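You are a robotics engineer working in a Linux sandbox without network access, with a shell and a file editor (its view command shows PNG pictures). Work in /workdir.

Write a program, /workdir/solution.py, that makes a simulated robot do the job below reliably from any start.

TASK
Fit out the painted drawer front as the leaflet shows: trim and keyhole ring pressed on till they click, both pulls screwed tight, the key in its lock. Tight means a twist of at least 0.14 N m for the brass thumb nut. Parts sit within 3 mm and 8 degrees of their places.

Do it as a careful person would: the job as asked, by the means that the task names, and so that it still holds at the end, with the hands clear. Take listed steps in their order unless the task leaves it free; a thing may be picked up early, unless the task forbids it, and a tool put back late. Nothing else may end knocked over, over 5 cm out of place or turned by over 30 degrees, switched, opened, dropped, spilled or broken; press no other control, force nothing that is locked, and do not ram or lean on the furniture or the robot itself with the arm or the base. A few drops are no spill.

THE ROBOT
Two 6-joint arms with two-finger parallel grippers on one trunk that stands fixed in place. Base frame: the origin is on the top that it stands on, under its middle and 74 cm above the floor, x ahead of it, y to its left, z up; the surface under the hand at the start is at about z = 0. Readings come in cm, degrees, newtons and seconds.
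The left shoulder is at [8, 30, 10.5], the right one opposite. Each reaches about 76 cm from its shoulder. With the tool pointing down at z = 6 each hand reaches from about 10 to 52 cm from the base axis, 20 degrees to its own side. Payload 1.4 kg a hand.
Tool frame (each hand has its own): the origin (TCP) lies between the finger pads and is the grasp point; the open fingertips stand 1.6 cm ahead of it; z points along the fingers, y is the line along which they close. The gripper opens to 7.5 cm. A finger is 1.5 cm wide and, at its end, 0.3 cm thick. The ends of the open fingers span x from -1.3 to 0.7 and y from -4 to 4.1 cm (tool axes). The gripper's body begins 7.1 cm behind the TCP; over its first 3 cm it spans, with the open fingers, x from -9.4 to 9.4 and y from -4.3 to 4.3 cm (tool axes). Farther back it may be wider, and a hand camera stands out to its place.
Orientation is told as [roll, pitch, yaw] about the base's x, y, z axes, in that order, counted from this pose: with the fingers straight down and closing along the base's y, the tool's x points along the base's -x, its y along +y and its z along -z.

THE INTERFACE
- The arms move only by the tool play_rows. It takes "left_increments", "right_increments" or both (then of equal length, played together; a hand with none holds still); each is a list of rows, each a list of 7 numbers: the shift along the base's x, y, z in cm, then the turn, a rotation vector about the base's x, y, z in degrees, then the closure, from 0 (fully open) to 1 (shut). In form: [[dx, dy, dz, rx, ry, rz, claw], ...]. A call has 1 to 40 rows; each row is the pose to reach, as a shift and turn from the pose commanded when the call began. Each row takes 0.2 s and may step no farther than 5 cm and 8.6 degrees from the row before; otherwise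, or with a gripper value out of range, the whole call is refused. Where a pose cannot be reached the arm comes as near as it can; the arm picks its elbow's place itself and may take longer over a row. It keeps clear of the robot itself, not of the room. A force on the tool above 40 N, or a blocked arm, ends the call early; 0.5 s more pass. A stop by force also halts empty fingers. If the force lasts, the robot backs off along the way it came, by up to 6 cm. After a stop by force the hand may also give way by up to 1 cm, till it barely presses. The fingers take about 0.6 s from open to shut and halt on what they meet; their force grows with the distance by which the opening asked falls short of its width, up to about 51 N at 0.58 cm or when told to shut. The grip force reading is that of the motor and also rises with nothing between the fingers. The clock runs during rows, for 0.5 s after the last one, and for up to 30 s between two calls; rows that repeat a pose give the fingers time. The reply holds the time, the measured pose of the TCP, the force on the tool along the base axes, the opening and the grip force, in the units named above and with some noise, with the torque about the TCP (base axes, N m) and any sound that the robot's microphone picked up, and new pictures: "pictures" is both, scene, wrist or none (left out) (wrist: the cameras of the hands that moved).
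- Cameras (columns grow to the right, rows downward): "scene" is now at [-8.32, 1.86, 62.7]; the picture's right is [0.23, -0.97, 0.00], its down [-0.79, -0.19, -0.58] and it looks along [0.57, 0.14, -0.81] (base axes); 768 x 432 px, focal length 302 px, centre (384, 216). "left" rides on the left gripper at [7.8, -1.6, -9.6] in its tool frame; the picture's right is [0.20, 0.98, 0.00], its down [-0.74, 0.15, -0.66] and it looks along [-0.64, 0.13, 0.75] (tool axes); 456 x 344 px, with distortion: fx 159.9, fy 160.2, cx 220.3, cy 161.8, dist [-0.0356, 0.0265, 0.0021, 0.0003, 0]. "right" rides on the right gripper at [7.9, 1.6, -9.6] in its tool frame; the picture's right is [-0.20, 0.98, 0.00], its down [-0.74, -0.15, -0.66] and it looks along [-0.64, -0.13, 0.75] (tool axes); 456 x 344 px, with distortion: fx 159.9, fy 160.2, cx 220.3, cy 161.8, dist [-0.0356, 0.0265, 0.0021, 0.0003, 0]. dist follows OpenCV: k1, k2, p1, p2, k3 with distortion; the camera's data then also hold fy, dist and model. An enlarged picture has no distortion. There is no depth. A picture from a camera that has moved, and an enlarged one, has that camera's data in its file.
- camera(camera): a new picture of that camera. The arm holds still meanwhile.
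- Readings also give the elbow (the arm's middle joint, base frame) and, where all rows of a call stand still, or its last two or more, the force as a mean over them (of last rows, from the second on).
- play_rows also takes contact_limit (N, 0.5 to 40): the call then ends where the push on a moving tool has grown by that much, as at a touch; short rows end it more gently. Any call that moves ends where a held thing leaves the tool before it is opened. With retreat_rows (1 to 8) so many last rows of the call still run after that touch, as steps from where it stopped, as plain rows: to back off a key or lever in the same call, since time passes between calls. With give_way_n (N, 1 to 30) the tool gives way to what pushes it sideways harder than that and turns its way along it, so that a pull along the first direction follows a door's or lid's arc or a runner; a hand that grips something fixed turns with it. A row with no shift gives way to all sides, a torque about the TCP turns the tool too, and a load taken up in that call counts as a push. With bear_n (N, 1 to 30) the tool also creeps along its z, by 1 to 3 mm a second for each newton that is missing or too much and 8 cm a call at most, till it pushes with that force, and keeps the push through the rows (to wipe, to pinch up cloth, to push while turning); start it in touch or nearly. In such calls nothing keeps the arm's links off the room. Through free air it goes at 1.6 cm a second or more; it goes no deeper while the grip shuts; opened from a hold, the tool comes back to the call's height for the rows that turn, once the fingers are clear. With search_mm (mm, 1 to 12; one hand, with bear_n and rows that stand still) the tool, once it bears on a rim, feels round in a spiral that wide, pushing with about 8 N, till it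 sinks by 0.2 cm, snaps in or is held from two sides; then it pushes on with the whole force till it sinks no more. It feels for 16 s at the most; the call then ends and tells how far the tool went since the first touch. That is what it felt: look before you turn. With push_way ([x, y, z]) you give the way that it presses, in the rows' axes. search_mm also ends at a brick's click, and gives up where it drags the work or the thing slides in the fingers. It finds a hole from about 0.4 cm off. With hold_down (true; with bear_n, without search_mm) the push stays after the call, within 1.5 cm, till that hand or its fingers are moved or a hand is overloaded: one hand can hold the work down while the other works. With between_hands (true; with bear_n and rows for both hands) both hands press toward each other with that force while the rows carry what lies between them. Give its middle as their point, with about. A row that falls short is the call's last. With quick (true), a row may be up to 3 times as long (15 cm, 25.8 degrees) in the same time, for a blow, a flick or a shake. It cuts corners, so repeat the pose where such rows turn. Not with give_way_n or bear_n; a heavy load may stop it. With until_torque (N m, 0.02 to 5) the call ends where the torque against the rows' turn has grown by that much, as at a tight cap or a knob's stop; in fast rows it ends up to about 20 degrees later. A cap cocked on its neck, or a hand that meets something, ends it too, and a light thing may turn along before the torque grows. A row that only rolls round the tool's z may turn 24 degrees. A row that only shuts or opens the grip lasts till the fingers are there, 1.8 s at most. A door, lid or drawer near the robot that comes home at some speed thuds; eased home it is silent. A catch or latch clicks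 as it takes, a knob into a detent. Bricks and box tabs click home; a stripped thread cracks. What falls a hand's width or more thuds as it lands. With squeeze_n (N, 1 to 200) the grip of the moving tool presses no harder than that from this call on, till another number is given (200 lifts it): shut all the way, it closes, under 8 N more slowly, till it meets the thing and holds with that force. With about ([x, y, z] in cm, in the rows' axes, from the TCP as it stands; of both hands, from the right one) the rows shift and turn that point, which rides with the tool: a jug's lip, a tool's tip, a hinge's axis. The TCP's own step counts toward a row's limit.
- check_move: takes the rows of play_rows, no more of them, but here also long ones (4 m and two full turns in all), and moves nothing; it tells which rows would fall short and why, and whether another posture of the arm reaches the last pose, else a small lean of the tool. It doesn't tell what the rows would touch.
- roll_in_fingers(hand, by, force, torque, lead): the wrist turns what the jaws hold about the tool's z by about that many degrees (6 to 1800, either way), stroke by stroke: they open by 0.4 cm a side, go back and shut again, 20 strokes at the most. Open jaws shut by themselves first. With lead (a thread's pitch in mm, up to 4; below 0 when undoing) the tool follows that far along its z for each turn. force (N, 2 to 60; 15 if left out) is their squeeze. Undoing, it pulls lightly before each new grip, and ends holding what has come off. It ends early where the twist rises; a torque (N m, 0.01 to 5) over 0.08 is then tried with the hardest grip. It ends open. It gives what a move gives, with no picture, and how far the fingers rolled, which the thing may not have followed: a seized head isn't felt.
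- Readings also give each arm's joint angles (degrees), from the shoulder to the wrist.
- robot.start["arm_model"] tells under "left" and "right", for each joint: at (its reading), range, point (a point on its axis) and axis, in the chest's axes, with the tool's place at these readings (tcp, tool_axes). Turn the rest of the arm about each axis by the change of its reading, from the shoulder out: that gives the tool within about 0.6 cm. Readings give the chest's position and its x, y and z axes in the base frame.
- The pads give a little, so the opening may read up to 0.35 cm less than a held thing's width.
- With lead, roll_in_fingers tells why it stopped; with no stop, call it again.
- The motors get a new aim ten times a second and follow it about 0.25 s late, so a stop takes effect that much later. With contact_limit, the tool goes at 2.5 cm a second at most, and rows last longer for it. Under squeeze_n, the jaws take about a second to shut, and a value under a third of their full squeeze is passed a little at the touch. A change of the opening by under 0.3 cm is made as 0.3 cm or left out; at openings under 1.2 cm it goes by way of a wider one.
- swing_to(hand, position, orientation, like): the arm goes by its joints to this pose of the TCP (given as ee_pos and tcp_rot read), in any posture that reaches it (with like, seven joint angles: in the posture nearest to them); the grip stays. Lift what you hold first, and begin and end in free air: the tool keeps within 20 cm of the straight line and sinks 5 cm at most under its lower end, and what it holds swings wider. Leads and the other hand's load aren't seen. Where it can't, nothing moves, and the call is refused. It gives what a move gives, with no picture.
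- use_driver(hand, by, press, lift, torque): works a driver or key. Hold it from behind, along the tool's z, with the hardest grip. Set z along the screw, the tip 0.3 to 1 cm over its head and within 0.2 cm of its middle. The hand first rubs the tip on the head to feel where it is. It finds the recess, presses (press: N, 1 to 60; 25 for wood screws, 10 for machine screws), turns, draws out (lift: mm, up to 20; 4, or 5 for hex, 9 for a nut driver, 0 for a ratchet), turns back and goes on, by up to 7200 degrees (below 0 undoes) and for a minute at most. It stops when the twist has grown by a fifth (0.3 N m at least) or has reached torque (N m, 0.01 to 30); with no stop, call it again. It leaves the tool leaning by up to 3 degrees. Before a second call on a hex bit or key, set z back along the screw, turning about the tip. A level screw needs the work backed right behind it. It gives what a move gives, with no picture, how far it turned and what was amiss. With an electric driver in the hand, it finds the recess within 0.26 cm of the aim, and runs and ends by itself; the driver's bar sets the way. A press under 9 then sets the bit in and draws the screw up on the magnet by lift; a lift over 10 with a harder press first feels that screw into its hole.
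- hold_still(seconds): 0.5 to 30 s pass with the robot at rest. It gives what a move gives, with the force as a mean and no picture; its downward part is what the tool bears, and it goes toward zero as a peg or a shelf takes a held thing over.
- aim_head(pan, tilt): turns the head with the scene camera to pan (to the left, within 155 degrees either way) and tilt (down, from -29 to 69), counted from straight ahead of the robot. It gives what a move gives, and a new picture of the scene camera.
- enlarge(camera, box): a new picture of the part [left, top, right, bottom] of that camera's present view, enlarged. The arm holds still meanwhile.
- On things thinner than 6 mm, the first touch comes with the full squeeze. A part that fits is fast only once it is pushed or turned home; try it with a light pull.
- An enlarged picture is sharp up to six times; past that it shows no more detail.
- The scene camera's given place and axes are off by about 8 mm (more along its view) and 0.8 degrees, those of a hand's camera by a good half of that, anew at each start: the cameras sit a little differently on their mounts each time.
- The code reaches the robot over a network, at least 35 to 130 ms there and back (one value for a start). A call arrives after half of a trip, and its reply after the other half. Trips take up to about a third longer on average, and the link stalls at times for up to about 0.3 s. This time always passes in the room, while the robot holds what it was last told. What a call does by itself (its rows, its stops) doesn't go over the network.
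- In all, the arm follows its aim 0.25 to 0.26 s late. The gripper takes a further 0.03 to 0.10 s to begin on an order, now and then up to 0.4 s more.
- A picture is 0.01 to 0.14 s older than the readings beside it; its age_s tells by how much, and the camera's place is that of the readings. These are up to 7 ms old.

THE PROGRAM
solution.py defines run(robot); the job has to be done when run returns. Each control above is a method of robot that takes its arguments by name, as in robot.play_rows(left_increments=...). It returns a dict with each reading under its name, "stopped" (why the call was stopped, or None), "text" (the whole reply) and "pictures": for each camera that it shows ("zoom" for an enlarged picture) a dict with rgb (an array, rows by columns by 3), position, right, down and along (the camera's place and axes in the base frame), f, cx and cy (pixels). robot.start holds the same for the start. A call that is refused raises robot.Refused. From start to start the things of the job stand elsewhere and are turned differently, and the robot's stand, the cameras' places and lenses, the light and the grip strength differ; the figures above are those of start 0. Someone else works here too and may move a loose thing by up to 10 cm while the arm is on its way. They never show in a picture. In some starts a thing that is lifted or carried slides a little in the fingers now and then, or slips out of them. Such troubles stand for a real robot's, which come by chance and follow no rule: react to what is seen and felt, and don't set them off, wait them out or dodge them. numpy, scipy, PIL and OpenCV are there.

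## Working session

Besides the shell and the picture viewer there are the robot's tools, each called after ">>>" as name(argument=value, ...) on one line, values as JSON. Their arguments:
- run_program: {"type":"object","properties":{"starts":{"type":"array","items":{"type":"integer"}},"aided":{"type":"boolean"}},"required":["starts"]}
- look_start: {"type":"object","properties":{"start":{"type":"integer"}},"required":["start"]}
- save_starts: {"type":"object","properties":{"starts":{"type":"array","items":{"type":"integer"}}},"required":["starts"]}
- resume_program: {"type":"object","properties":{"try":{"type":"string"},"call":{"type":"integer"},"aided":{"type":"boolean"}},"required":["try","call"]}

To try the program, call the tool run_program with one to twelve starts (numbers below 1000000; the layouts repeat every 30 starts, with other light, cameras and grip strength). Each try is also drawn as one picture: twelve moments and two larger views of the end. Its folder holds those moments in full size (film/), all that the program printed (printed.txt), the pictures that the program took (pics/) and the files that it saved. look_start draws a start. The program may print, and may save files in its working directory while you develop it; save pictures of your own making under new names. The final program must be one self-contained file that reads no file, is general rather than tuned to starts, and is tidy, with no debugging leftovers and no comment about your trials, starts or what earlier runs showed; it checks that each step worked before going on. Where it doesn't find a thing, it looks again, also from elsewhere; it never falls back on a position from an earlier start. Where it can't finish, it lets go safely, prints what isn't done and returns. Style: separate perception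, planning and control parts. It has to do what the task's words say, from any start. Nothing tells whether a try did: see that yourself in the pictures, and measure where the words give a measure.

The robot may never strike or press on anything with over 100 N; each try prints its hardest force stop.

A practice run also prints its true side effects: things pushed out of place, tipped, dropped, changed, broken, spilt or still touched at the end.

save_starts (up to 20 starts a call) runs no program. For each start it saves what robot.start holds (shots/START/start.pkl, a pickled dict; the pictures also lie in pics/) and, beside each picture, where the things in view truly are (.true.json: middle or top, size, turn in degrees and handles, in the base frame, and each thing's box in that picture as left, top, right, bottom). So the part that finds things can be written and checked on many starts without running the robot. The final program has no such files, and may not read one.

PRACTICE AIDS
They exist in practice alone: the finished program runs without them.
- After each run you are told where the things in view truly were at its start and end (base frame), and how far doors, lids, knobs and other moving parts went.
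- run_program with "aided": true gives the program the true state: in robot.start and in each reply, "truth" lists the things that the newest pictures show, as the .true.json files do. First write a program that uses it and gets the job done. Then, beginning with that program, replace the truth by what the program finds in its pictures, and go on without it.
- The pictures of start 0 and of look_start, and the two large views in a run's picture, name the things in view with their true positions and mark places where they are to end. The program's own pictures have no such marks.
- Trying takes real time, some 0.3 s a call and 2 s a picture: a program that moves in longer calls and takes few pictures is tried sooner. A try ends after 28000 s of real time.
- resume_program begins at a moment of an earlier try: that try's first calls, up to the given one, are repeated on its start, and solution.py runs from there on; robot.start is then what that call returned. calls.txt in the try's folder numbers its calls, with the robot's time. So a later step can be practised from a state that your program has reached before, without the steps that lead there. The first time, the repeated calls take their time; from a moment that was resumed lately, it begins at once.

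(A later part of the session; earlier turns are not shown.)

```bash
cd /workdir && cat src/p60*.py src/p65*.py
```

```text
# ======================================================================================
# Planning: clearance, routes and grasps
# ======================================================================================

def finger_samples():
    """Points on the faces of the finger on the +y side, with the jaws shut."""
    sections = np.array([FINGER_TIP, FINGER_WAIST, FINGER_ROOT])
    sections[0, :, 2] = FINGERTIP
    sections = np.vstack([np.linspace(sections[0], sections[1], 8), np.linspace(sections[1], sections[2], 4)[1:]])
    return np.vstack([np.linspace(section[:2], section[2:], 5).reshape(-1, 3) for section in sections])


def housing_samples():
    """Points on the gripper's carriages, its motors and its camera."""
    def grid(*ranges):
        return np.array(list(itertools.product(*(np.linspace(*r) for r in ranges))))
    motors = np.vstack([at_height(circle(3.2, (-4.4, 0), 8), z) for z in (-11, -15, -19)])
    return np.vstack([grid((-8, 0.7, 5), (-5.5, 5.5, 7), (-7, -7, 1)), grid((2, 9.4, 5), (-3, 3, 4), (-11, -8.2, 2)), motors])


FINGER_SAMPLES, HOUSING_SAMPLES = finger_samples(), housing_samples()
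PAD, CAMERA_PLACE = np.array([-0.05, 0, FINGERTIP - 0.4]), np.array([7.9, 0, -9.0])
LEAVING_PLAY = 0.8


def both_fingers(gap):
    finger = FINGER_SAMPLES + [0, gap / 2, 0]
    return np.vstack([finger, finger * [1, -1, 1]])


def tool_axes(yaw, lean=0.0):
    """The fingers turned about z from straight down, and leaning about the line along which they close."""
    return rotation(yaw * Z_AXIS) @ rotation(lean * Y_AXIS) @ FINGERS_DOWN


def distance_to_segment(points, start, end):
    run = end - start
    share = np.clip(((points - start) * run).sum(axis=-1) / (run * run).sum(axis=-1), 0, 1)
    return np.linalg.norm(points - start - share[..., None] * run, axis=-1)


def shortfall(room, wanted, scale):
    return np.clip((wanted - room) / scale, 0, 1)


class Workspace:
    """Where one arm can hold its gripper, given the rest of the robot and the things on the table.

    The rest of the robot is a list of limbs (start, end, radius); caution is the price of each centimetre nearer to it.
    Poses much like a barred one are left out.
    """
    HOVER, AMPLE_ROOM = 3.0, 7.0

    def __init__(self, errors, others, barred, relief, clutter, caution):
        self.errors, self.linkage, self.others, self.barred = errors, errors.linkage, others, barred
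        self.relief, self.clutter, self.caution = relief, clutter, caution

    def room_to_robot(self, poses, angles):
        points = carry_points(poses, np.vstack([HOUSING_SAMPLES[::2], both_fingers(4)[::40]]))
        shoulders, elbows = (joint[..., None, :] for joint in self.linkage.upper_arms(angles))
        limbs = [(shoulders, elbows, LIMB_RADIUS), self.linkage.limbs(self.linkage.rest)[0], *self.others]
        return np.min([distance_to_segment(points, start, end).min(axis=-1) - radius for start, end, radius in limbs], axis=0)

    def costs(self, poses, gap):
        """How ill each pose suits the tool with that opening; infinite where it can't be taken."""
        costs = np.full(len(poses), np.inf)
        upright = np.flatnonzero((np.abs(poses[:, 2, 1]) < 0.52) & (poses[:, 2, 2] < -0.55))
        angles = self.errors.angles_for(poses[upright])
        above = self.errors.angles_for(raised(poses[upright], self.HOVER))
        slack = np.minimum(self.linkage.slack(angles), self.linkage.slack(above) + 2)
        reachable = np.flatnonzero(slack > 0)
        for some in np.array_split(reachable, len(reachable) // 500 + 1):
            costs[upright[some]] = self.prices(poses[upright[some]], angles[some], gap) + shortfall(slack[some], 6, 6)
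        return costs

    def prices(self, poses, angles, gap):
        fingers, housing = carry_points(poses, both_fingers(gap)), carry_points(poses, HOUSING_SAMPLES)
        finger_room, housing_room = self.relief.clearance(fingers), self.relief.clearance(housing, 1.05)
        robot_room = self.room_to_robot(poses, angles)
        lean = np.degrees(np.arccos(np.clip(-poses[:, 2, 2], -1, 1)))
        prices = (15 * shortfall(finger_room, 0.1, 0.1) + 30 * shortfall(finger_room, 0, 0.6)
                  + 3 * shortfall(self.relief.clearance(fingers, 0.15), 0.1, 0.1)
                  + shortfall(self.relief.clearance(fingers, 0.45), 0.1, 0.3)
                  + 10 * shortfall(housing_room, 1.2, 0.8) + 10 * shortfall(robot_room, 2.5, 2)
                  + self.caution * np.maximum(self.AMPLE_ROOM - robot_room, 0)
                  + 8 * shortfall(self.clutter.clearance(housing, 1.05), 1.5, 3)
                  + (lean / 20) ** 2 + 20 * np.abs(poses[:, 2, 1]) + 0.3 * (angles[:, 5] / 100) ** 2)
        for barred in self.barred:
            unlike = np.linalg.norm(carry_points(poses, HOUSING_SAMPLES[::9]) - apply(barred, HOUSING_SAMPLES[::9]), axis=2)
            prices[(unlike.mean(axis=1) < 4) & (robot_room < self.AMPLE_ROOM)] = np.inf
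        return np.where((housing_room > 0) & (robot_room > 0), prices, np.inf)

    def vantage(self, places, aim, yaws):
        """The cost and the pose of the best way to have one of the places at the point `aim` of the tool's frame."""
        axes = [tool_axes(yaw, lean) for yaw in yaws for lean in range(-40, 41, 10)]
        poses = np.array([make_pose(turn, place - turn @ aim) for place in places for turn in axes])
        costs = self.costs(poses, OPEN_GAP) + np.repeat(0.1 * np.arange(len(places)), len(axes))
        return costs.min(), poses[costs.argmin()]

    def stroke(self, tool, centre):
        """The first pose and the angle of the longest clockwise turn that the tool can make about an upright axis."""
        poses = np.array([turned_about(tool, centre, -turn) for turn in range(0, 720, 6)])
        angles = self.errors.angles_for(poses)
        free = (self.linkage.slack(angles) > 0) & (self.room_to_robot(poses, angles) > 2)
        longest = max(np.split(poses, np.flatnonzero(~free)), key=len)
        return longest[min(1, len(longest) - 1)], 6 * max(len(longest) - 2, 0)

    def lifted(self, angles, level):
        """The angles with the tool raised to the level, leaning outward as far as its reach demands."""
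        pose = self.errors.true_pose(angles)
        if pose[2, 3] >= level:
            return angles
        hinge = self.linkage.chain(angles)[2][1]
        poses = np.array([nudged(pose, np.r_[0, 0, level - pose[2, 3], -lean * hinge]) for lean in range(0, 45, 3)])
        options = self.errors.angles_for(poses)
        slack = self.linkage.slack(options)
        if slack.max() < -2:
            return angles - [0, 1.2 * (level - pose[2, 3]), 0, 0, 0, 0]
        return options[np.argmax(np.minimum(slack, 0))]

    def route(self, start, goal, load):
        """Sets of angles that lead up, across and down to the goal; the load is points that ride with the tool."""
        options = []
        for level in (-2, 2, 4, 6, 8, 10, 13, 16, 20):
            nodes = [self.lifted(start, level), self.lifted(goal, level)]
            poses = np.array([self.errors.true_pose(angles) for angles in np.linspace(*nodes, 24)])
            points = carry_points(poses, np.vstack([HOUSING_SAMPLES, load]))
            rooms = self.clutter.clearance(points, 1.05)
            wanted = min(1.5, rooms[0], rooms[-1])
            options.append((max(0, 1.5 - self.relief.clearance(points, 1.5).min()) + 0.3 * (wanted - min(wanted, rooms.min())), nodes))
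            if options[-1][0] == 0:
                break
        return min(options, key=lambda option: option[0])[1] + [goal]


@dataclass
class Move:
    """One carry: a hand takes a part that lies at the source, with the grasp, and brings it to the goal."""
    side: str
    source: np.ndarray
    grasp: np.ndarray    # the tool's pose in the part's frame
    aside: float         # the open fingers come down this far off it, to keep clear of what is beside the part
    width: float         # none for a drag with the shut fingers
    goal: np.ndarray
    seat: np.ndarray     # None where the goal is only a stop for a new grasp
    cost: float

    def tool(self):
        return self.source @ self.grasp @ flat_pose(0, self.aside, 0)

    def resembles(self, other):
        step = step_between(self.tool(), other.tool())
        return self.side == other.side and np.linalg.norm(step[:3]) < 1.2 and np.linalg.norm(step[3:]) < 17


def grasps_of(kind):
    """The tool's poses in the part's frame, the part's width between the fingers in each, and what each costs."""
    leans = np.arange(-172.5, 181, 7.5) if len(kind.rests) > 1 else np.arange(-45, 46, 7.5)
    grasps = []
    for point, yaws, width, cost in kind.pinches:
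        for yaw, lean in itertools.product(yaws, leans):
            axes = tool_axes(yaw, lean)
            pose = make_pose(axes, point - axes @ PAD)
            if abs(lean) <= 45:
                pose = raised(pose, max(0, kind.floor - apply(pose, FINGER_SAMPLES)[:, 2].min()))
            hiding = 8 * shortfall(np.degrees(np.arccos(unit(apply(pose, CAMERA_PLACE))[2])), kind.sight, 10)
            grasps += [(pose @ flat_pose(0, 0, bite), width, cost + price + hiding) for bite, price in kind.bites]
    return map(np.array, zip(*grasps))


def toppled(kind, pose):
    """How a part comes to rest that is let go in this pose: a round one falls flat if it leans only a little."""
    if abs(pose[2, 2]) < np.cos(np.radians(kind.rights + 1)):
        return pose
    flat = make_pose(turn_onto(pose[:3, 2], np.sign(pose[2, 2]) * Z_AXIS) @ pose[:3, :3], pose[:3, 3])
    lowest = [apply(either, kind.shape.points)[:, 2].min() for either in (pose, flat)]
    return raised(flat, lowest[0] - lowest[1] - 0.1)


def pinched(grip, grasp):
    """The part's pose in the tool's frame, once the closing fingers have centred it and squared it up."""
    squared = make_pose(turn_onto(grip[:3, :3] @ grasp[:3, 1], Y_AXIS), PAD) @ shifted(grip, -PAD)
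    return shifted(squared, -Y_AXIS * (squared @ grasp)[1, 3])


class MovePlanner:
    """Plans how a part gets to a seat: in one carry or, where no grasp suits both ends, by way of stops."""
    STOP_COST, DIRECT_ENOUGH = 7.0, 9.0

    def __init__(self, kind, seats, spaces):
        self.kind, self.spaces, self.relief = kind, spaces, next(iter(spaces.values())).relief
        self.grasps, self.widths, self.grasp_costs = grasps_of(kind)
        self.seats = [seat for seat in seats for _ in range(kind.symmetry)]
        self.goals = np.vstack([turns_of(seat, kind.symmetry) for seat in seats])
        self.seating = self.table(raised(self.goals, kind.drop), LEAVING_PLAY)
        if kind.fixing == "screw":
            self.seating += np.where(self.grasps[:, 2, 2] < -0.999, 0, np.inf)
            for table, space in zip(self.seating, spaces.values()):
                spans = np.array([space.stroke(seat @ make_pose(FINGERS_DOWN, 2 * Z_AXIS), seat[:3, 3])[1] for seat in seats])
                table += np.repeat(np.where(spans > 90, 1000 / (spans + 1) - 4, np.inf), kind.symmetry)[:, None]
        unavoidable = (self.seating + self.grasp_costs).min(axis=(0, 2)).reshape(len(seats), -1).min(axis=1)
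        self.seating -= np.repeat(np.nan_to_num(unavoidable, posinf=0), kind.symmetry)[:, None]

    def table(self, poses, play, aside=0.0):
        """The cost for each arm of holding the part in each of the poses with each grasp."""
        costs = np.empty((len(self.spaces), len(poses), len(self.grasps)))
        for width in np.unique(self.widths):
            some = self.widths == width
            tools = (poses[:, None] @ self.grasps[some] @ flat_pose(0, aside, 0)).reshape(-1, 4, 4)
            for table, space in zip(costs, self.spaces.values()):
                table[:, some] = space.costs(tools, width + play).reshape(len(poses), -1)
        return costs

    def taking(self, pose, aside=0.0):
        return self.table(turns_of(pose, self.kind.spins), self.kind.play, aside) + self.grasp_costs + 3 * bool(aside)

    def spots(self):
        """Free places in easy reach of the one arm, of the other and of both."""
        spaces = list(self.spaces.values())
        spots = self.relief.flat_spots(min(self.kind.shape.radius, 2) + 1.8)
        spots = spots[spaces[0].clutter.height(spots, 6.0) == TABLE_LEVEL] if len(spots) else spots
        reaches = np.array([np.linalg.norm(spots[:, :2] - space.linkage.points[0, :2], axis=1) for space in spaces])
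        chosen = []
        for misfit in (*np.abs(reaches - 33), *[reaches.max(axis=0) + np.maximum(36 - reaches.min(axis=0), 0)] * 2):
            apart = [spot for spot in spots[np.argsort(misfit)] if all(np.linalg.norm(spot - other) > 7 for other in chosen)]
            chosen += apart[:1]
        return chosen

    def lying(self, spot, yaw, tilt):
        axes, shape = rotation(yaw * Z_AXIS) @ rotation(tilt * Y_AXIS), self.kind.shape
        middle = axes @ (shape.low + shape.high) / 2
        return make_pose(axes, spot - [middle[0], middle[1], (shape.points @ axes[2]).min() - 0.1])

    def ways_to_stop(self):
        """Poses in which the part may come to rest, each with the poses in which to let it go."""
        kind, yaws = self.kind, range(0, 360, 30)
        for spot, tilt in itertools.product(self.spots(), kind.stops):
            if tilt % 180 == 0 and kind.spins > 1:
                tilts = tilt + np.arange(-kind.rights, kind.rights + 1, 7.5)
                yield self.lying(spot, 0, tilt), np.array([self.lying(spot, *turn) for turn in itertools.product(yaws, tilts)])
            else:
                for pose in (self.lying(spot, yaw, tilt) for yaw in yaws):
                    if np.ptp(self.relief.height(apply(pose, kind.shape.skin), 0.6)) < 0.05:
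                        yield pose, turns_of(pose, min(kind.symmetry, 2))

    def stopping(self):
        """Poses in which to let go on the way, and for each arm and grasp the cost of that and of all that follows."""
        stops = list(self.ways_to_stop())
        if not stops:
            return self.goals[:0], self.seating[:, :0]
        taking = np.array([self.taking(rest).min(axis=1) for rest, _ in stops])
        releases = np.vstack([poses for _, poses in stops])
        stop_of = np.repeat(np.arange(len(stops)), [len(poses) for _, poses in stops])
        topples = np.radians([abs(tilt_of(pose) - tilt_of(rest)) for rest, poses in stops for pose in poses])
        leaving = self.table(releases, LEAVING_PLAY) + self.STOP_COST + topples[:, None]
        onward = self.seating.min(axis=1)
        for _ in range(3):
            costs = leaving + (taking + onward).min(axis=(1, 2))[stop_of, None]
            onward = np.minimum(onward, costs.min(axis=1))
        return releases, costs

    def detours(self, pose, others):
        """For each goal, how much longer the ways of this part and of the others of its kind then become."""
        ways = np.linalg.norm(np.array([pose, *others])[:, None, :3, 3] - self.goals[::self.kind.symmetry, :3, 3], axis=2)
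        rests = [np.delete(ways[1:], seat, axis=1) for seat in range(ways.shape[1])]
        totals = ways[0] + [rest[linear_sum_assignment(rest)].sum() for rest in rests]
        return np.repeat(totals - totals.min(), self.kind.symmetry)

    def best(self, pose, others, hands):
        """The first carry of the best way from this pose.

        `others` are the poses of the other loose parts of the kind; `hands` tells by side where the tools are now.
        """
        spun, asides = turns_of(pose, self.kind.spins), [0.0]
        taking = self.taking(pose)
        if taking.min() > self.DIRECT_ENOUGH / 3:
            asides += [s * (self.kind.play / 2 - 0.22) for s in SIGNS]
            taking = np.hstack([taking, *(self.taking(pose, aside) for aside in asides[1:])])
        sources = np.tile(spun, (len(asides), 1, 1))
        for costs, side in zip(taking, self.spaces):
            changes = sources[:, None] @ self.grasps - hands[side]
            ways = np.linalg.norm(changes[..., :2, 3], axis=2)
            costs += 0.25 * np.linalg.norm(changes[..., :3, :3], axis=(2, 3)) + 0.02 * ways + 0.4 * np.minimum(ways, 2.5)
        swing = np.linalg.norm((self.goals - pose)[:, :3, 1], axis=1) * max(self.kind.shape.radius - 5, 0)
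        goals, leaving = self.goals, self.seating + (0.5 * swing + 0.08 * self.detours(pose, others))[:, None]
        if (taking.min(axis=1) + leaving.min(axis=1)).min() > self.DIRECT_ENOUGH:
            goals, leaving = np.vstack([goals, self.stopping[0]]), np.hstack([leaving, self.stopping[1]])
        totals = taking.min(axis=1) + leaving.min(axis=1)
        arm, grasp = np.unravel_index(totals.argmin(), totals.shape)
        source, goal = taking[arm, :, grasp].argmin(), leaving[arm, :, grasp].argmin()
        return Move(list(self.spaces)[arm], sources[source], self.grasps[grasp], asides[source // len(spun)], self.widths[grasp],
                    goals[goal], self.seats[goal] if goal < len(self.seats) else None, totals.min())

    def is_blocked(self, move):
        """Whether the fingers would come down on something else than their places beside the part."""
        return np.isinf(move.cost) or self.relief.clearance(apply(move.tool(), both_fingers(move.width + self.kind.play))) < -0.35

    def drag(self, pose):
        """The best way to draw a part to where it is easier to take, with the shut fingers on its leading end; or none."""
        skin = apply(pose, self.kind.shape.skin)
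        ways = [way for length in (4, 9, 14) for way in at_height(circle(length, count=24), 0)
                if np.ptp(self.relief.height(skin + np.linspace(0.1, 1, 15)[:, None, None] * way)) < 0.1]
        if not ways:
            return None
        way = min(ways, key=lambda way: self.taking(shifted(pose, way)).min() + 0.1 * np.linalg.norm(way))
        leading = max((apply(pose, pinch[0]) for pinch in self.kind.pinches), key=way.dot)
        top = np.r_[leading[:2], skin[:, 2].max()]
        turns = itertools.starmap(tool_axes, itertools.product(range(0, 360, 15), range(-30, 31, 10)))
        tools = np.array([make_pose(axes, top - FINGERTIP * axes[:, 2]) for axes in turns])
        costs = np.array([space.costs(tools, 0) + space.costs(shifted(tools, way), 0) for space in self.spaces.values()])
        arm, tool = np.unravel_index(costs.argmin(), costs.shape)
        return Move(list(self.spaces)[arm], pose, inverse(pose) @ tools[tool], 0, 0, shifted(pose, way), None, costs.min())


# ======================================================================================
# Control: the robot's cameras and arms
# ======================================================================================

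class Setback(Exception):
    """A step hasn't worked, but may be tried again."""


class Unfinished(Exception):
    """A step can't be done."""


@contextlib.contextmanager
def setback_noted():
    try:
        yield
    except Setback as setback:
        print(f"Setback: {setback}")


def camera_pose(picture):
    axes = np.transpose([picture["right"], picture["down"], picture["along"]])
    return make_pose(Rotation.from_matrix(axes).as_matrix(), picture["position"])


def view_of(picture, pose):
    return View(picture["rgb"], picture["f"], (picture["cx"], picture["cy"]), pose)


class Link:
    """The robot's controls, its latest readings, and whether the last part pressed on has clicked."""

    def __init__(self, robot):
        self.robot, self.start, self.readings = robot, robot.start, robot.start
        self.base = np.eye(4)
        self.clicked = False

    def call(self, control, **arguments):
        try:
            reply = getattr(self.robot, control)(**arguments)
        except self.robot.Refused as refusal:
            raise Setback(f"the robot refused {control}: {refusal}") from refusal
        if "left_ee_pos" in reply:
            self.readings = reply
        for sound in re.findall("snap|click|pop", reply.get("heard") or ""):
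            self.clicked = sound != "pop"
        return reply

    def picture(self, camera, low, high):
        return self.call("enlarge", camera=camera, box=[round(float(value)) for value in (*low, *high)])["pictures"]["zoom"]

    def mosaic(self, camera, lens, low, high, zoom):
        """A window of the view `lens`, put together from enlarged pictures."""
        tile = lens.size / zoom
        counts = np.ceil((high - low) / tile - 0.05).astype(int)
        lasts = np.maximum(high - tile, 0)
        focal, centre = zoom * lens.focal, zoom * (lens.centre - low)
        rgb = np.zeros((*(zoom * (high - low))[::-1], 3), np.uint8)
        covered = np.zeros(rgb.shape[:2], np.uint8)
        for corner in itertools.product(*map(np.linspace, np.minimum(low, lasts), lasts, counts)):
            picture = self.picture(camera, corner, corner + tile)
            scale = focal / picture["f"]
            warp = np.c_[scale * np.eye(2), centre - 0.5 - scale * (np.array([picture["cx"], picture["cy"]]) - 0.5)]
            inside = cv2.warpAffine(np.ones(picture["rgb"].shape[:2], np.uint8), warp, covered.shape[::-1])
            pixels = cv2.warpAffine(picture["rgb"], warp, covered.shape[::-1], flags=cv2.INTER_CUBIC, borderMode=cv2.BORDER_REPLICATE)
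            fresh = (inside > 0) | (cv2.dilate(inside, np.ones((25, 25))) > covered)
            rgb[fresh] = pixels[fresh]
            covered |= inside
        return View(rgb, focal, centre, lens.pose)


class Head:
    TILT = 56

    def __init__(self, link):
        self.link = link

    def aim(self, pan):
        picture = self.link.call("aim_head", pan=float(pan), tilt=self.TILT)["pictures"]["scene"]
        return view_of(picture, self.link.base @ camera_pose(picture))

    def find_kit(self):
        """The kit's pose in the base frame."""
        picture = self.link.start["pictures"]["scene"]
        fits = []
        for view in itertools.chain([view_of(picture, camera_pose(picture))], map(self.aim, (0, 30, -30, 60, -60))):
            fits.append(find_kit(view))
            if fits[-1].match > 0.6:
                break
        best = max(fits, key=lambda fit: fit.match)
        if best.match < 0.35:
            raise Setback("the drawer front isn't in sight")
        return flat_pose(*best.pose[:2, 3], -TABLE_LEVEL, yaw_of(best.pose))

    def overview(self, scenery, robot):
        """A wide view and an enlarged one of the kit and the table round it, in the kit frame."""
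        x, y, _ = inverse(self.link.base)[:3, 3]
        lens = self.aim(np.degrees(np.arctan2(y, x + 8)))
        view = self.link.mosaic("scene", lens, *lens.window(at_height(rectangle(26, 52, (6, 0)), TABLE_LEVEL), 0), 3)
        for coarse in (view.halved(), view):
            fit = fit_shape([coarse], scenery, np.eye(4), spread(0.8, 0.8), 14, in_front=robot, enough=0.6)
            lens.pose = view.pose = inverse(fit.pose) @ view.pose
        return lens, view
```

```bash
cd /workdir && cat dev/harness.py dev/replay.py dev/tr.sh; dev/tr.sh 026_9 1225 1290 200
```

```text
"""Tracing, checkpoints and replay for development runs. install(globals(), ...) wraps the program."""
import pickle, time, sys, io, os, traceback, resource, functools, glob
import numpy as np, cv2
np.set_printoptions(precision=2,suppress=True,linewidth=200)
class Rec:
    def __init__(s,robot,n=0):
        s.r=robot; s.start=robot.start; s.Refused=robot.Refused; s.n=n; s.f=open('log.pkl','wb'); s.t=robot.start.get('t',0); s.deadline=1e99
        pickle.dump((0,'start',{},robot.start),s.f)
    def __getattr__(s,name):
        f=getattr(s.r,name)
        def g(**k):
            t=time.time(); s.n+=1
            if t>s.deadline: raise Done
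            try: o=f(**k)
            except s.Refused as e:
                pickle.dump((s.n,name,k,{'refused':str(e)}),s.f); raise
            c={a:b for a,b in o.items() if a!='text'}; c['_wall']=time.time()-t
            c['pictures']={a:{x:y for x,y in b.items() if x!='rgb'} for a,b in o.get('pictures',{}).items()}
            pickle.dump((s.n,name,k,c),s.f); s.f.flush(); s.t=o.get('t',s.t)
            return o
        return g
def read_log(folder):
    out=[]
    with open(folder+'/log.pkl','rb') as f:
        while True:
            try: out.append(pickle.load(f))
            except Exception: return out
@functools.lru_cache(None)
def picture_files(folder):
    L=read_log(folder); calls=[e[0] for e in L[1:] if e[3].get('pictures')]
    files=sorted((f for f in glob.glob(folder+'/pics/*.png') if not os.path.basename(f).startswith('000')),key=lambda f:int(os.path.basename(f).split('_')[0]))
    return dict(zip(calls[::-1],files[::-1])) if len(files)>len(calls)+3 else dict(zip(calls,files))
def registry(G):
    R={'KEY_IN_HOLDER':G['KEY_IN_HOLDER']}
    for k in G['LEAFLET_ORDER']:
        R['kind '+k.name]=k
        for i,s in enumerate(k.seats): R[f'seat {k.name} {i}']=s
    for n,v in G.items():
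        if isinstance(v,type) and v.__module__==G['Job'].__module__: R['class '+n]=v
    return R
def freeze(G,job,path):
    R={id(v):n for n,v in registry(G).items()}; R[id(job.head.link.robot)]='robot'; R[id(job.bench.made)]='made'
    def enc(o,memo):
        if id(o) in R: return ('ref',R[id(o)])
        if id(o) in memo: return ('old',memo[id(o)])
        if id(type(o)) in R:
            memo[id(o)]=i=len(memo); return ('obj',i,R[id(type(o))],{k:enc(v,memo) for k,v in vars(o).items() if k not in('smooth','widened')})
        if isinstance(o,dict) and 'text' not in o: return ('dict',{k:enc(v,memo) for k,v in o.items()})
        if isinstance(o,list): return ('list',[enc(v,memo) for v in o])
        return ('raw',o)
    pickle.dump(enc(job,{}),open(path,'wb'))
def thaw(G,path,robot):
    R=registry(G); R['robot']=robot; R['made']={}; memo={}
    def dec(e):
        if e[0]=='ref': return R[e[1]]
        if e[0]=='old': return memo[e[1]]
        if e[0]=='obj':
            o=memo[e[1]]=object.__new__(R[e[2]]); o.__dict__.update({k:dec(v) for k,v in e[3].items()})
            if e[2]=='class Relief': o.widened={}
            return o
        if e[0]=='dict': return {k:dec(v) for k,v in e[1].items()}
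        if e[0]=='list': return [dec(v) for v in e[1]]
        return e[1]
    return dec(pickle.load(open(path,'rb')))
def trace(G,rec,out,checkpoints=True):
    t0=time.time(); sb=G['step_between']; last={}
    def say(*a): print(f'{rec.n:4d} {rec.t:6.0f} {time.time()-t0:5.0f}',*a,file=out,flush=True)
    def P(T): return f"{T[:3,3]} y{G['yaw_of'](T):.0f} t{G['tilt_of'](T):.0f}"
    def tool(T): return f"{T[:3,3]} y{G['yaw_of'](T@G['make_pose'](G['FINGERS_DOWN'])):.0f} l{180-G['tilt_of'](T):.0f}"
    def part(p): return f'{p.kind.name} {P(p.pose)} q{p.quality:.2f}'
    def wrap(cls,name,after=None,before=None):
        owner=G[cls] if cls else None; f=getattr(owner,name) if cls else G[name]
        @functools.wraps(f)
        def g(*a,**k):
            b=before(*a,**k) if before else None
            r=f(*a,**k)
            if after: after(r,b,*a,**k)
            return r
        setattr(owner,name,g) if cls else G.__setitem__(name,g)
    def F(arm): return f"F{np.array(arm.read('contact_force'))} M{np.array(arm.read('moment'))} gap{arm.gap()} g{arm.read('grasp_force')} s{arm.strain()}"
    wrap(None,'fit_shape',lambda r,b,*a,**k: last.update(fit=r))
    wrap('Head','find_kit',lambda r,b,s: say('kit',P(r),'m%.2f'%last['fit'].match))
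    wrap('Head','overview',lambda r,b,*a: say('overview m%.2f'%last['fit'].match,r[1].size))
    wrap(None,'find_leaflet',lambda r,b,v: say('leaflet',P(r)))
    wrap(None,'survey',lambda r,b,bench,*a,**k: say('survey:',*['\n       '+part(p) for p in bench.loose() if p not in b],'\n       lost:',[p.kind.name for p in b if p not in bench.parts],'known',len(bench.loose())),lambda bench,*a,**k: list(bench.parts))
    wrap('Arm','calibrate',lambda r,b,s,*a: say('calibrate',s.side,s.mount[:3,3],'m%.2f'%last['fit'].match))
    wrap('Arm','sighting',lambda r,b,*a: last.setdefault('ms',[]).append('%.2f'%r.match))
    wrap('ArmErrors','loosen',None,lambda s: say('  LOOSEN'))
    wrap('Arm','locate',lambda r,b,s,*a: last.update(loc=f"loc{sb(b,s.pose())} m"+'/'.join(last.pop('ms'))+('' if r else ' LOST')),lambda s,*a: s.pose())
    wrap('Hand','look',lambda r,b,s,points=None: points is None and say('  look',last['loc']))
    wrap('Hand','measure',lambda r,b,s,p: say('  measure',last['loc'],'->',part(r[0]),'d',sb(p.pose,r[0].pose)))
    wrap('Hand','watch',lambda r,b,s,goal=None: say('  watch',last['loc'],'dH',sb(s.arm.pose()@b,s.held_pose()),'m%.2f/%.2f/%.2f'%(last['grip1'],last.pop('grip5',0),last.pop('grip10',0)),*(['err',sb(goal,s.held_pose())] if goal is not None else [])),lambda s,*a: s.grip)
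    wrap('Hand','travel',lambda r,b,s,q: say(' travel',s.arm.side,tool(s.arm.pose()),'miss',sb(s.arm.errors.true_pose(q),s.arm.pose())[:3],'%.0fs'%(rec.t-b)),lambda *a: rec.t)
    wrap('Job','plan',lambda m,b,s,p: say('plan',part(p),m.side,'cost %.1f'%m.cost+(' aside %.2f'%m.aside if m.aside else ''),'take',tool(m.tool()),'->','seat' if m.seat is not None else 'STOP',P(m.goal),tool(m.goal@m.grasp),'%.1fs'%(time.process_time()-b)),lambda *a: time.process_time())
    wrap('Job','search_near',None,lambda s,p: say('search_near',p))
    wrap('Arm','set_gap',lambda r,b,s,g: say('  set_gap %.2f'%g,tool(s.pose()),F(s)))
    wrap('Arm','press',lambda r,b,s,f: say('  press',f,'clicked',s.link.clicked,sb(b,s.pose())[:3],F(s)),lambda s,f: s.pose())
    wrap('Fitter','sink',lambda r,b,s,d: say('  sink',sb(s.goal,s.hand.held_pose()),F(s.arm)))
    wrap('Arm','descend',lambda r,b,s,T: say('  descend',r,'miss',sb(T,s.pose())[:3],F(s)))
    wrap('Fitter','take_over',None,lambda s: say('TAKE OVER')); wrap('NutTurner','take_over',None,lambda s: say('TAKE OVER'))
    wrap('Arm','wriggle',lambda r,b,s,d: say('  wriggle',sb(b,s.pose()),F(s)),lambda s,d: s.pose())
    wrap('Arm','is_kept_from',lambda r,b,s,T,o: say('  kept_from',r,s.side,tool(T)))
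    wrap('Hand','drag',lambda r,b,s,p,m: say('DRAGGED',tool(s.arm.pose())))
    wrap('Fitter','press_again',None,lambda *a: say('PRESS AGAIN'))
    wrap('Hand','back_off',None,lambda s: say('BACK OFF',s.arm.side,F(s.arm)))
    wrap('Arm','roll',lambda r,b,s,poses,o,**k: say('  roll',len(poses),'%.1f'%o,k,'miss',sb(poses[-1],s.pose()),F(s),r and 'STOPPED '+r[:60]))
    wrap('Arm','follow',lambda r,b,s,poses: say('  follow %.0f'%sb(poses[0],poses[-1])[5],sb(b,s.pose()),F(s)),lambda s,*a: s.pose())
    wrap('NutTurner','tighten',lambda r,b,s: say('  tighten',r,'idle %.2f'%s.idle,'span',s.span))
    wrap('Hand','fit_grip',lambda r,b,s,v,g,l,t: last.update({f'grip{t}':r.match}))
    wrap('Fitter','heed_touch',lambda r,b,s: say('  heed',sb(b,s.hand.held_pose())),lambda s: s.hand.held_pose())
    wrap('NutTurner','height',lambda r,b,s: say('  height %.3f'%r,'m%.2f'%last['fit'].match,last['loc']))
    def heard(r,b,s,control,**k):
        if r.get('heard') or r.get('stopped'): say('   HEARD',r.get('heard'),(r.get('stopped') or '')[:150])
    wrap('Link','call',heard)
    def begin(job,kind):
        say('=====',kind.name,'cpu %.0f rss %.0f'%(time.process_time(),resource.getrusage(0).ru_maxrss/1e3))
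        if checkpoints: freeze(G,job,f'job_{rec.n}.pkl')
    wrap('Job','fit_one',None,begin)
    init=G['Setback'].__init__
    def raised(s,*a): init(s,*a); say('SETBACK',*a)
    G['Setback'].__init__=raised
    return say
def install(G,resume=None,steps=None,quiet=True,only=None,wall=None,extra=None):
    real=G['run']
    def run(robot):
        cv2.setNumThreads(1)
        rec=Rec(robot,resume[1] if resume else 0); out=open('trace.txt','w'); say=trace(G,rec,out); count=[0]
        if quiet: G['print']=lambda *a: (say('PRINT',*a), count.__setitem__(0,count[0]+1) if a[0].startswith('Setback') else print(*a))
        if steps:
            f=G['Job'].fit_one; done=[0]
            def limited(s,k):
                if done[0]>=steps: raise G['Unfinished']('the trial ends here')
                done[0]+=1; f(s,k)
            G['Job'].fit_one=limited
        t0=time.time()
        if extra: __import__(extra).patch(G,say)
        if wall:
            rec.deadline=t0+wall+420
            f2=G['Job'].carry
            def timed(s,k):
                if time.time()-t0>wall: raise G['Unfinished']('the trial ends here')
                return f2(s,k)
            G['Job'].carry=timed
        start=int(os.getcwd().split('start')[-1].split('_')[0]) if only else 0
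        if only and start in only:
            K=dict(zip('LSRlrgPBNK',G['LEAFLET_ORDER']))
            search=G['Finder'].search; now=['']
            G['Finder'].search=lambda s,kinds,*a: search(s,[G['KEY']] if now[0]=='K' and len(kinds)>1 else kinds,*a)
            def some(job):
                left=''; job.take_stock()
                for c in only[start]:
                    now[0]=c
                    try: job.fit_one(K[c])
                    except G['Unfinished'] as e: say('UNFINISHED',e); left+=c
                job.withdraw(); print('left:',left)
            G['Job'].run=some
        try:
            if resume: thaw(G,f'/workdir/runs/{resume[0]}/job_{resume[1]}.pkl',rec).run()
            else: real(rec)
        except Done: say('CUT OFF'); print('cut off')
        except Exception:
            say(traceback.format_exc()); print(traceback.format_exc()[-500:])
        print('setbacks',count[0],'t %.0f'%rec.t,'calls',rec.n,'cpu %.0f rss %.0f'%(time.process_time(),resource.getrusage(0).ru_maxrss/1e3))
    G['run']=run
class Done(BaseException): pass
class Replay:
    """Answers the program's calls from a recorded try."""
    class Refused(Exception): pass
    def __init__(s,folder,n=0,until=10**9):
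        s.folder=folder; L=read_log(folder); s.start=L[0][3]; s.log={e[0]:e for e in L}; s.n=n; s.t=0; s.until=until
    def __getattr__(s,name):
        def g(**k):
            s.n+=1
            if s.n>s.until or s.n not in s.log: raise Done
            _,n,k0,o=s.log[s.n]
            if n!=name: print('diverged',s.n,n,name); raise Done
            if 'refused' in o: raise s.Refused(o['refused'])
            o=dict(o,text=''); s.t=o.get('t',s.t)
            o['pictures']={c:dict(p,rgb=cv2.imread(picture_files(s.folder)[s.n])[...,::-1].copy()) for c,p in o['pictures'].items()}
            return o
        return g
"""replay(run_start, until): replays from the last checkpoint; returns job and the list of looks."""
import sys,os; sys.path.insert(0,'/workdir/dev')
from hd import *
import harness, sol
G=vars(sol); LOOKS_=[]; CUR={}
_look=sol.Hand.look
def look(s,points=None):
    v=_look(s,points); LOOKS_.append(dict(n=CUR['r'].n,views=v,hand=s,tool=s.arm.pose(),gap=s.arm.gap(),scenery=s.bench.scenery(),held=s.held,grip=s.grip,first=s.first_grip,parts=[(p.kind,p.pose.copy(),p.seat is not None) for p in s.bench.parts])); return v
sol.Hand.look=look
_watch=sol.Hand.watch
def watch(s,goal=None):
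    r=_watch(s,goal); LOOKS_[-1].update(grip=s.grip,goal=goal); return r
sol.Hand.watch=watch
def replay(name,until,first=None,say=False):
    folder='/workdir/runs/'+name.replace('_','_start'); LOOKS_.clear()
    n=max(int(f.split('job_')[1][:-4]) for f in glob.glob(folder+'/job_*.pkl') if int(f.split('job_')[1][:-4])<=(first or until))
    r=CUR['r']=harness.Replay(folder,n,until); job=harness.thaw(G,f'{folder}/job_{n}.pkl',r)
    line=[l for l in open(folder+'/trace.txt') if l.split()[:1]==[str(n)] and '=====' in l][-1]
    kind=next(k for k in LEAFLET_ORDER if '= '+k.name in line)
    sol.print=lambda *a: None
    try: job.fit_one(kind)
    except (harness.Done,Unfinished): pass
    return job,{l['n']:l for l in LOOKS_}
def draw(l,which=-1,scale=1,loose=False,extra=(),size=None):
    v=l['views'][which]; k=scale; im=cv2.resize(v.rgb,None,fx=k,fy=k,interpolation=cv2.INTER_CUBIC)
    B=[(l['scenery'],np.eye(4))]+([(l['held'].kind.shape,l['tool']@l['grip'])] if l['held'] else [])+list(extra)+[(gripper_shape(l['gap']),l['tool'])]
    d=Drawing(v,B)
    for i,c in zip(range(len(B)),[(0,255,255)]+[(0,255,0)]*(len(B)-2)+[(255,0,255)]):
        e=d.edges(i,4./k*1.5)
        if e is not None:
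            for p in e.pixels*k: im[int(p[1]),int(p[0])]=c
    cv2.putText(im,str(l['n']),(4,16),0,.55,(255,255,255),2)
    return im if size is None else cv2.resize(im,size,interpolation=cv2.INTER_AREA)
def sheet(ims,cols):
    while len(ims)%cols: ims.append(0*ims[0])
    save(np.vstack([np.hstack(ims[i:i+cols]) for i in range(0,len(ims),cols)]))
#!/bin/bash
# tr.sh run_start from to [width]: the trace between two calls
awk -v a=$2 -v b=$3 '$1+0>=a && $1+0<=b && $1 ~ /^[0-9]+$/ && $4!="PRINT"' /workdir/runs/${1/_/_start}/trace.txt | awk '{$2="";$3="";print}' | sed -E 's/\[ /[/g; s/ \]/]/g; s/([^0-9])0\.([0-9])/\1.\2/g; s/-?0\.([] ])/0\1/g; s/stopped in row//; s/  +/ /g' | cut -c1-${4:-170}
1226 watch loc[.01 .02 -.02 -.03 .06 .03] m.77 dH [.01 .06 .02 .56 -.08 .01] m.87/.00/.00 err [.28 .13 2.21 -.03 -.16 -.16]
1229 watch loc[.07 -.05 0 -.12 -.08 -.06] m.76 dH [.03 .11 .09 .77 -.18 -.21] m.97/.00/.00 err [.14 -.05 2.29 .46 -.25 -.35]
1232 watch loc[.03 -.02 0 -.04 -.01 -.07] m.77 dH [0 .02 -.01 .25 -.08 .11] m.96/.00/.00 err [.12 0 2.67 .81 -.26 -.03]
1235 watch loc[.07 -.02 .02 -.01 -.07 -.09] m.76 dH [0 -.02 .01 -.17 .03 .02] m.95/.00/.00 err [.06 -.06 2.31 -.13 .06 .08]
1236 sink [-.06 -.13 1.31 -.1 .18 .17] F[1.5 1.5 -.2] M[-.03 .04 0] gap.42 g60.0 s[.02 -.02 .08]
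1237 wriggle [.05 -.03 -.52 0 -.3 -.14] F[-.9 -3.3 -2.3] M[.01 -.01 -.06] gap.42 g60.0 s[-.04 0 0]
1239 watch loc[-.08 .03 .03 .09 .27 .16] m.76 dH [0 -.01 0 -.46 .07 -.03] m.82/.00/.00 err [-.04 -.05 .82 -.49 .1 .28]
1248 press 22 clicked False [-.13 -.19 -.32] F[-1.2 -2.9 22.2] M[-.1 .04 .01] gap.42 g60.0 s[.18 .13 -5.31]
1250 set_gap 1.25 [.11 -.41 3.5] y90 l8 F[-1.6 -1.7 -1.2] M[.02 -.05 -.02] gap1.22 g.1 s[.06 -.02 .12]
1253 measure loc[.1 -.05 .04 -.01 .07 .03] m.73 -> key [.41 0 -1.25] y173 t1 q.34 d [.01 0 -.05 -.15 -1.23 -7.01]
1253 SETBACK the key doesn't sit in its place
1253 BACK OFF right F[-.9 -1.2 .1] M[.01 0 -.01] gap1.22 g.1 s[-.08 -.09 -.02]
1254 set_gap 2.22 [.26 -.37 6.86] y90 l8 F[.3 .1 .3] M[.05 -.03 .04] gap2.22 g.1 s[-.01 0 -.01]
1255 plan key [.41 0 -1.25] y173 t1 q1.00 right cost .9 take [.3 -.08 3.69] y83 l8 -> seat [.4 0 -1.2] y180 t0 [.4 -.1 3.74] y90 l8 .1s
1256 travel right [.21 -.03 8.75] y83 l7 miss [-.06 .04 .07] 1s
1258 measure loc[-.02 -.03 .02 -.02 .2 .13] m.69/.71 -> key [.38 .01 -1.24] y158 t2 q.23 d [-.03 .01 .01 1.1 3.05 -15.26]
1258 survey:
1262 survey:
1262 SETBACK the key isn't where it was seen
1262 BACK OFF right F[1.3 3.1 1.1] M[-.05 .04 0] gap1.82 g.1 s[-.02 -.11 .03]
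1263 set_gap 2.82 [.14 0 8.74] y83 l7 F[-.1 -.4 -.6] M[-.01 .04 -.01] gap2.81 g.0 s[.05 -.05 .03]
1264 search_near [.21 .06 0]
1265 travel right [-2.21 -3.46 11.18] y60 l19 miss [-.29 .08 -.14] 2s
1266 look loc[.01 .07 -.05 0 .15 .2] m.74
1270 survey:
1271 travel right [1.24 -56.78 17.42] y-43 l25 miss [.26 -.28 .1] 6s
1278 overview m.82 [1596 828]
1278 survey:
1278 search_near [0 12. -2.]
1279 travel left [-1.49 13.08 9.84] y-30 l11 miss [.26 .07 0] 5s
1280 look loc[.04 0 -.07 0 .26 .15] m.72
1284 survey:
1284 search_near [0 -12. -2.]
1285 travel left [-1.09 -10.1 9.66] y-60 l9 miss [0 .15 -.02] 3s
1286 look loc[-.06 0 .1 -.2 .27 -.06] m.73
1290 survey:
1290 search_near [-13. 12. -2.]
```

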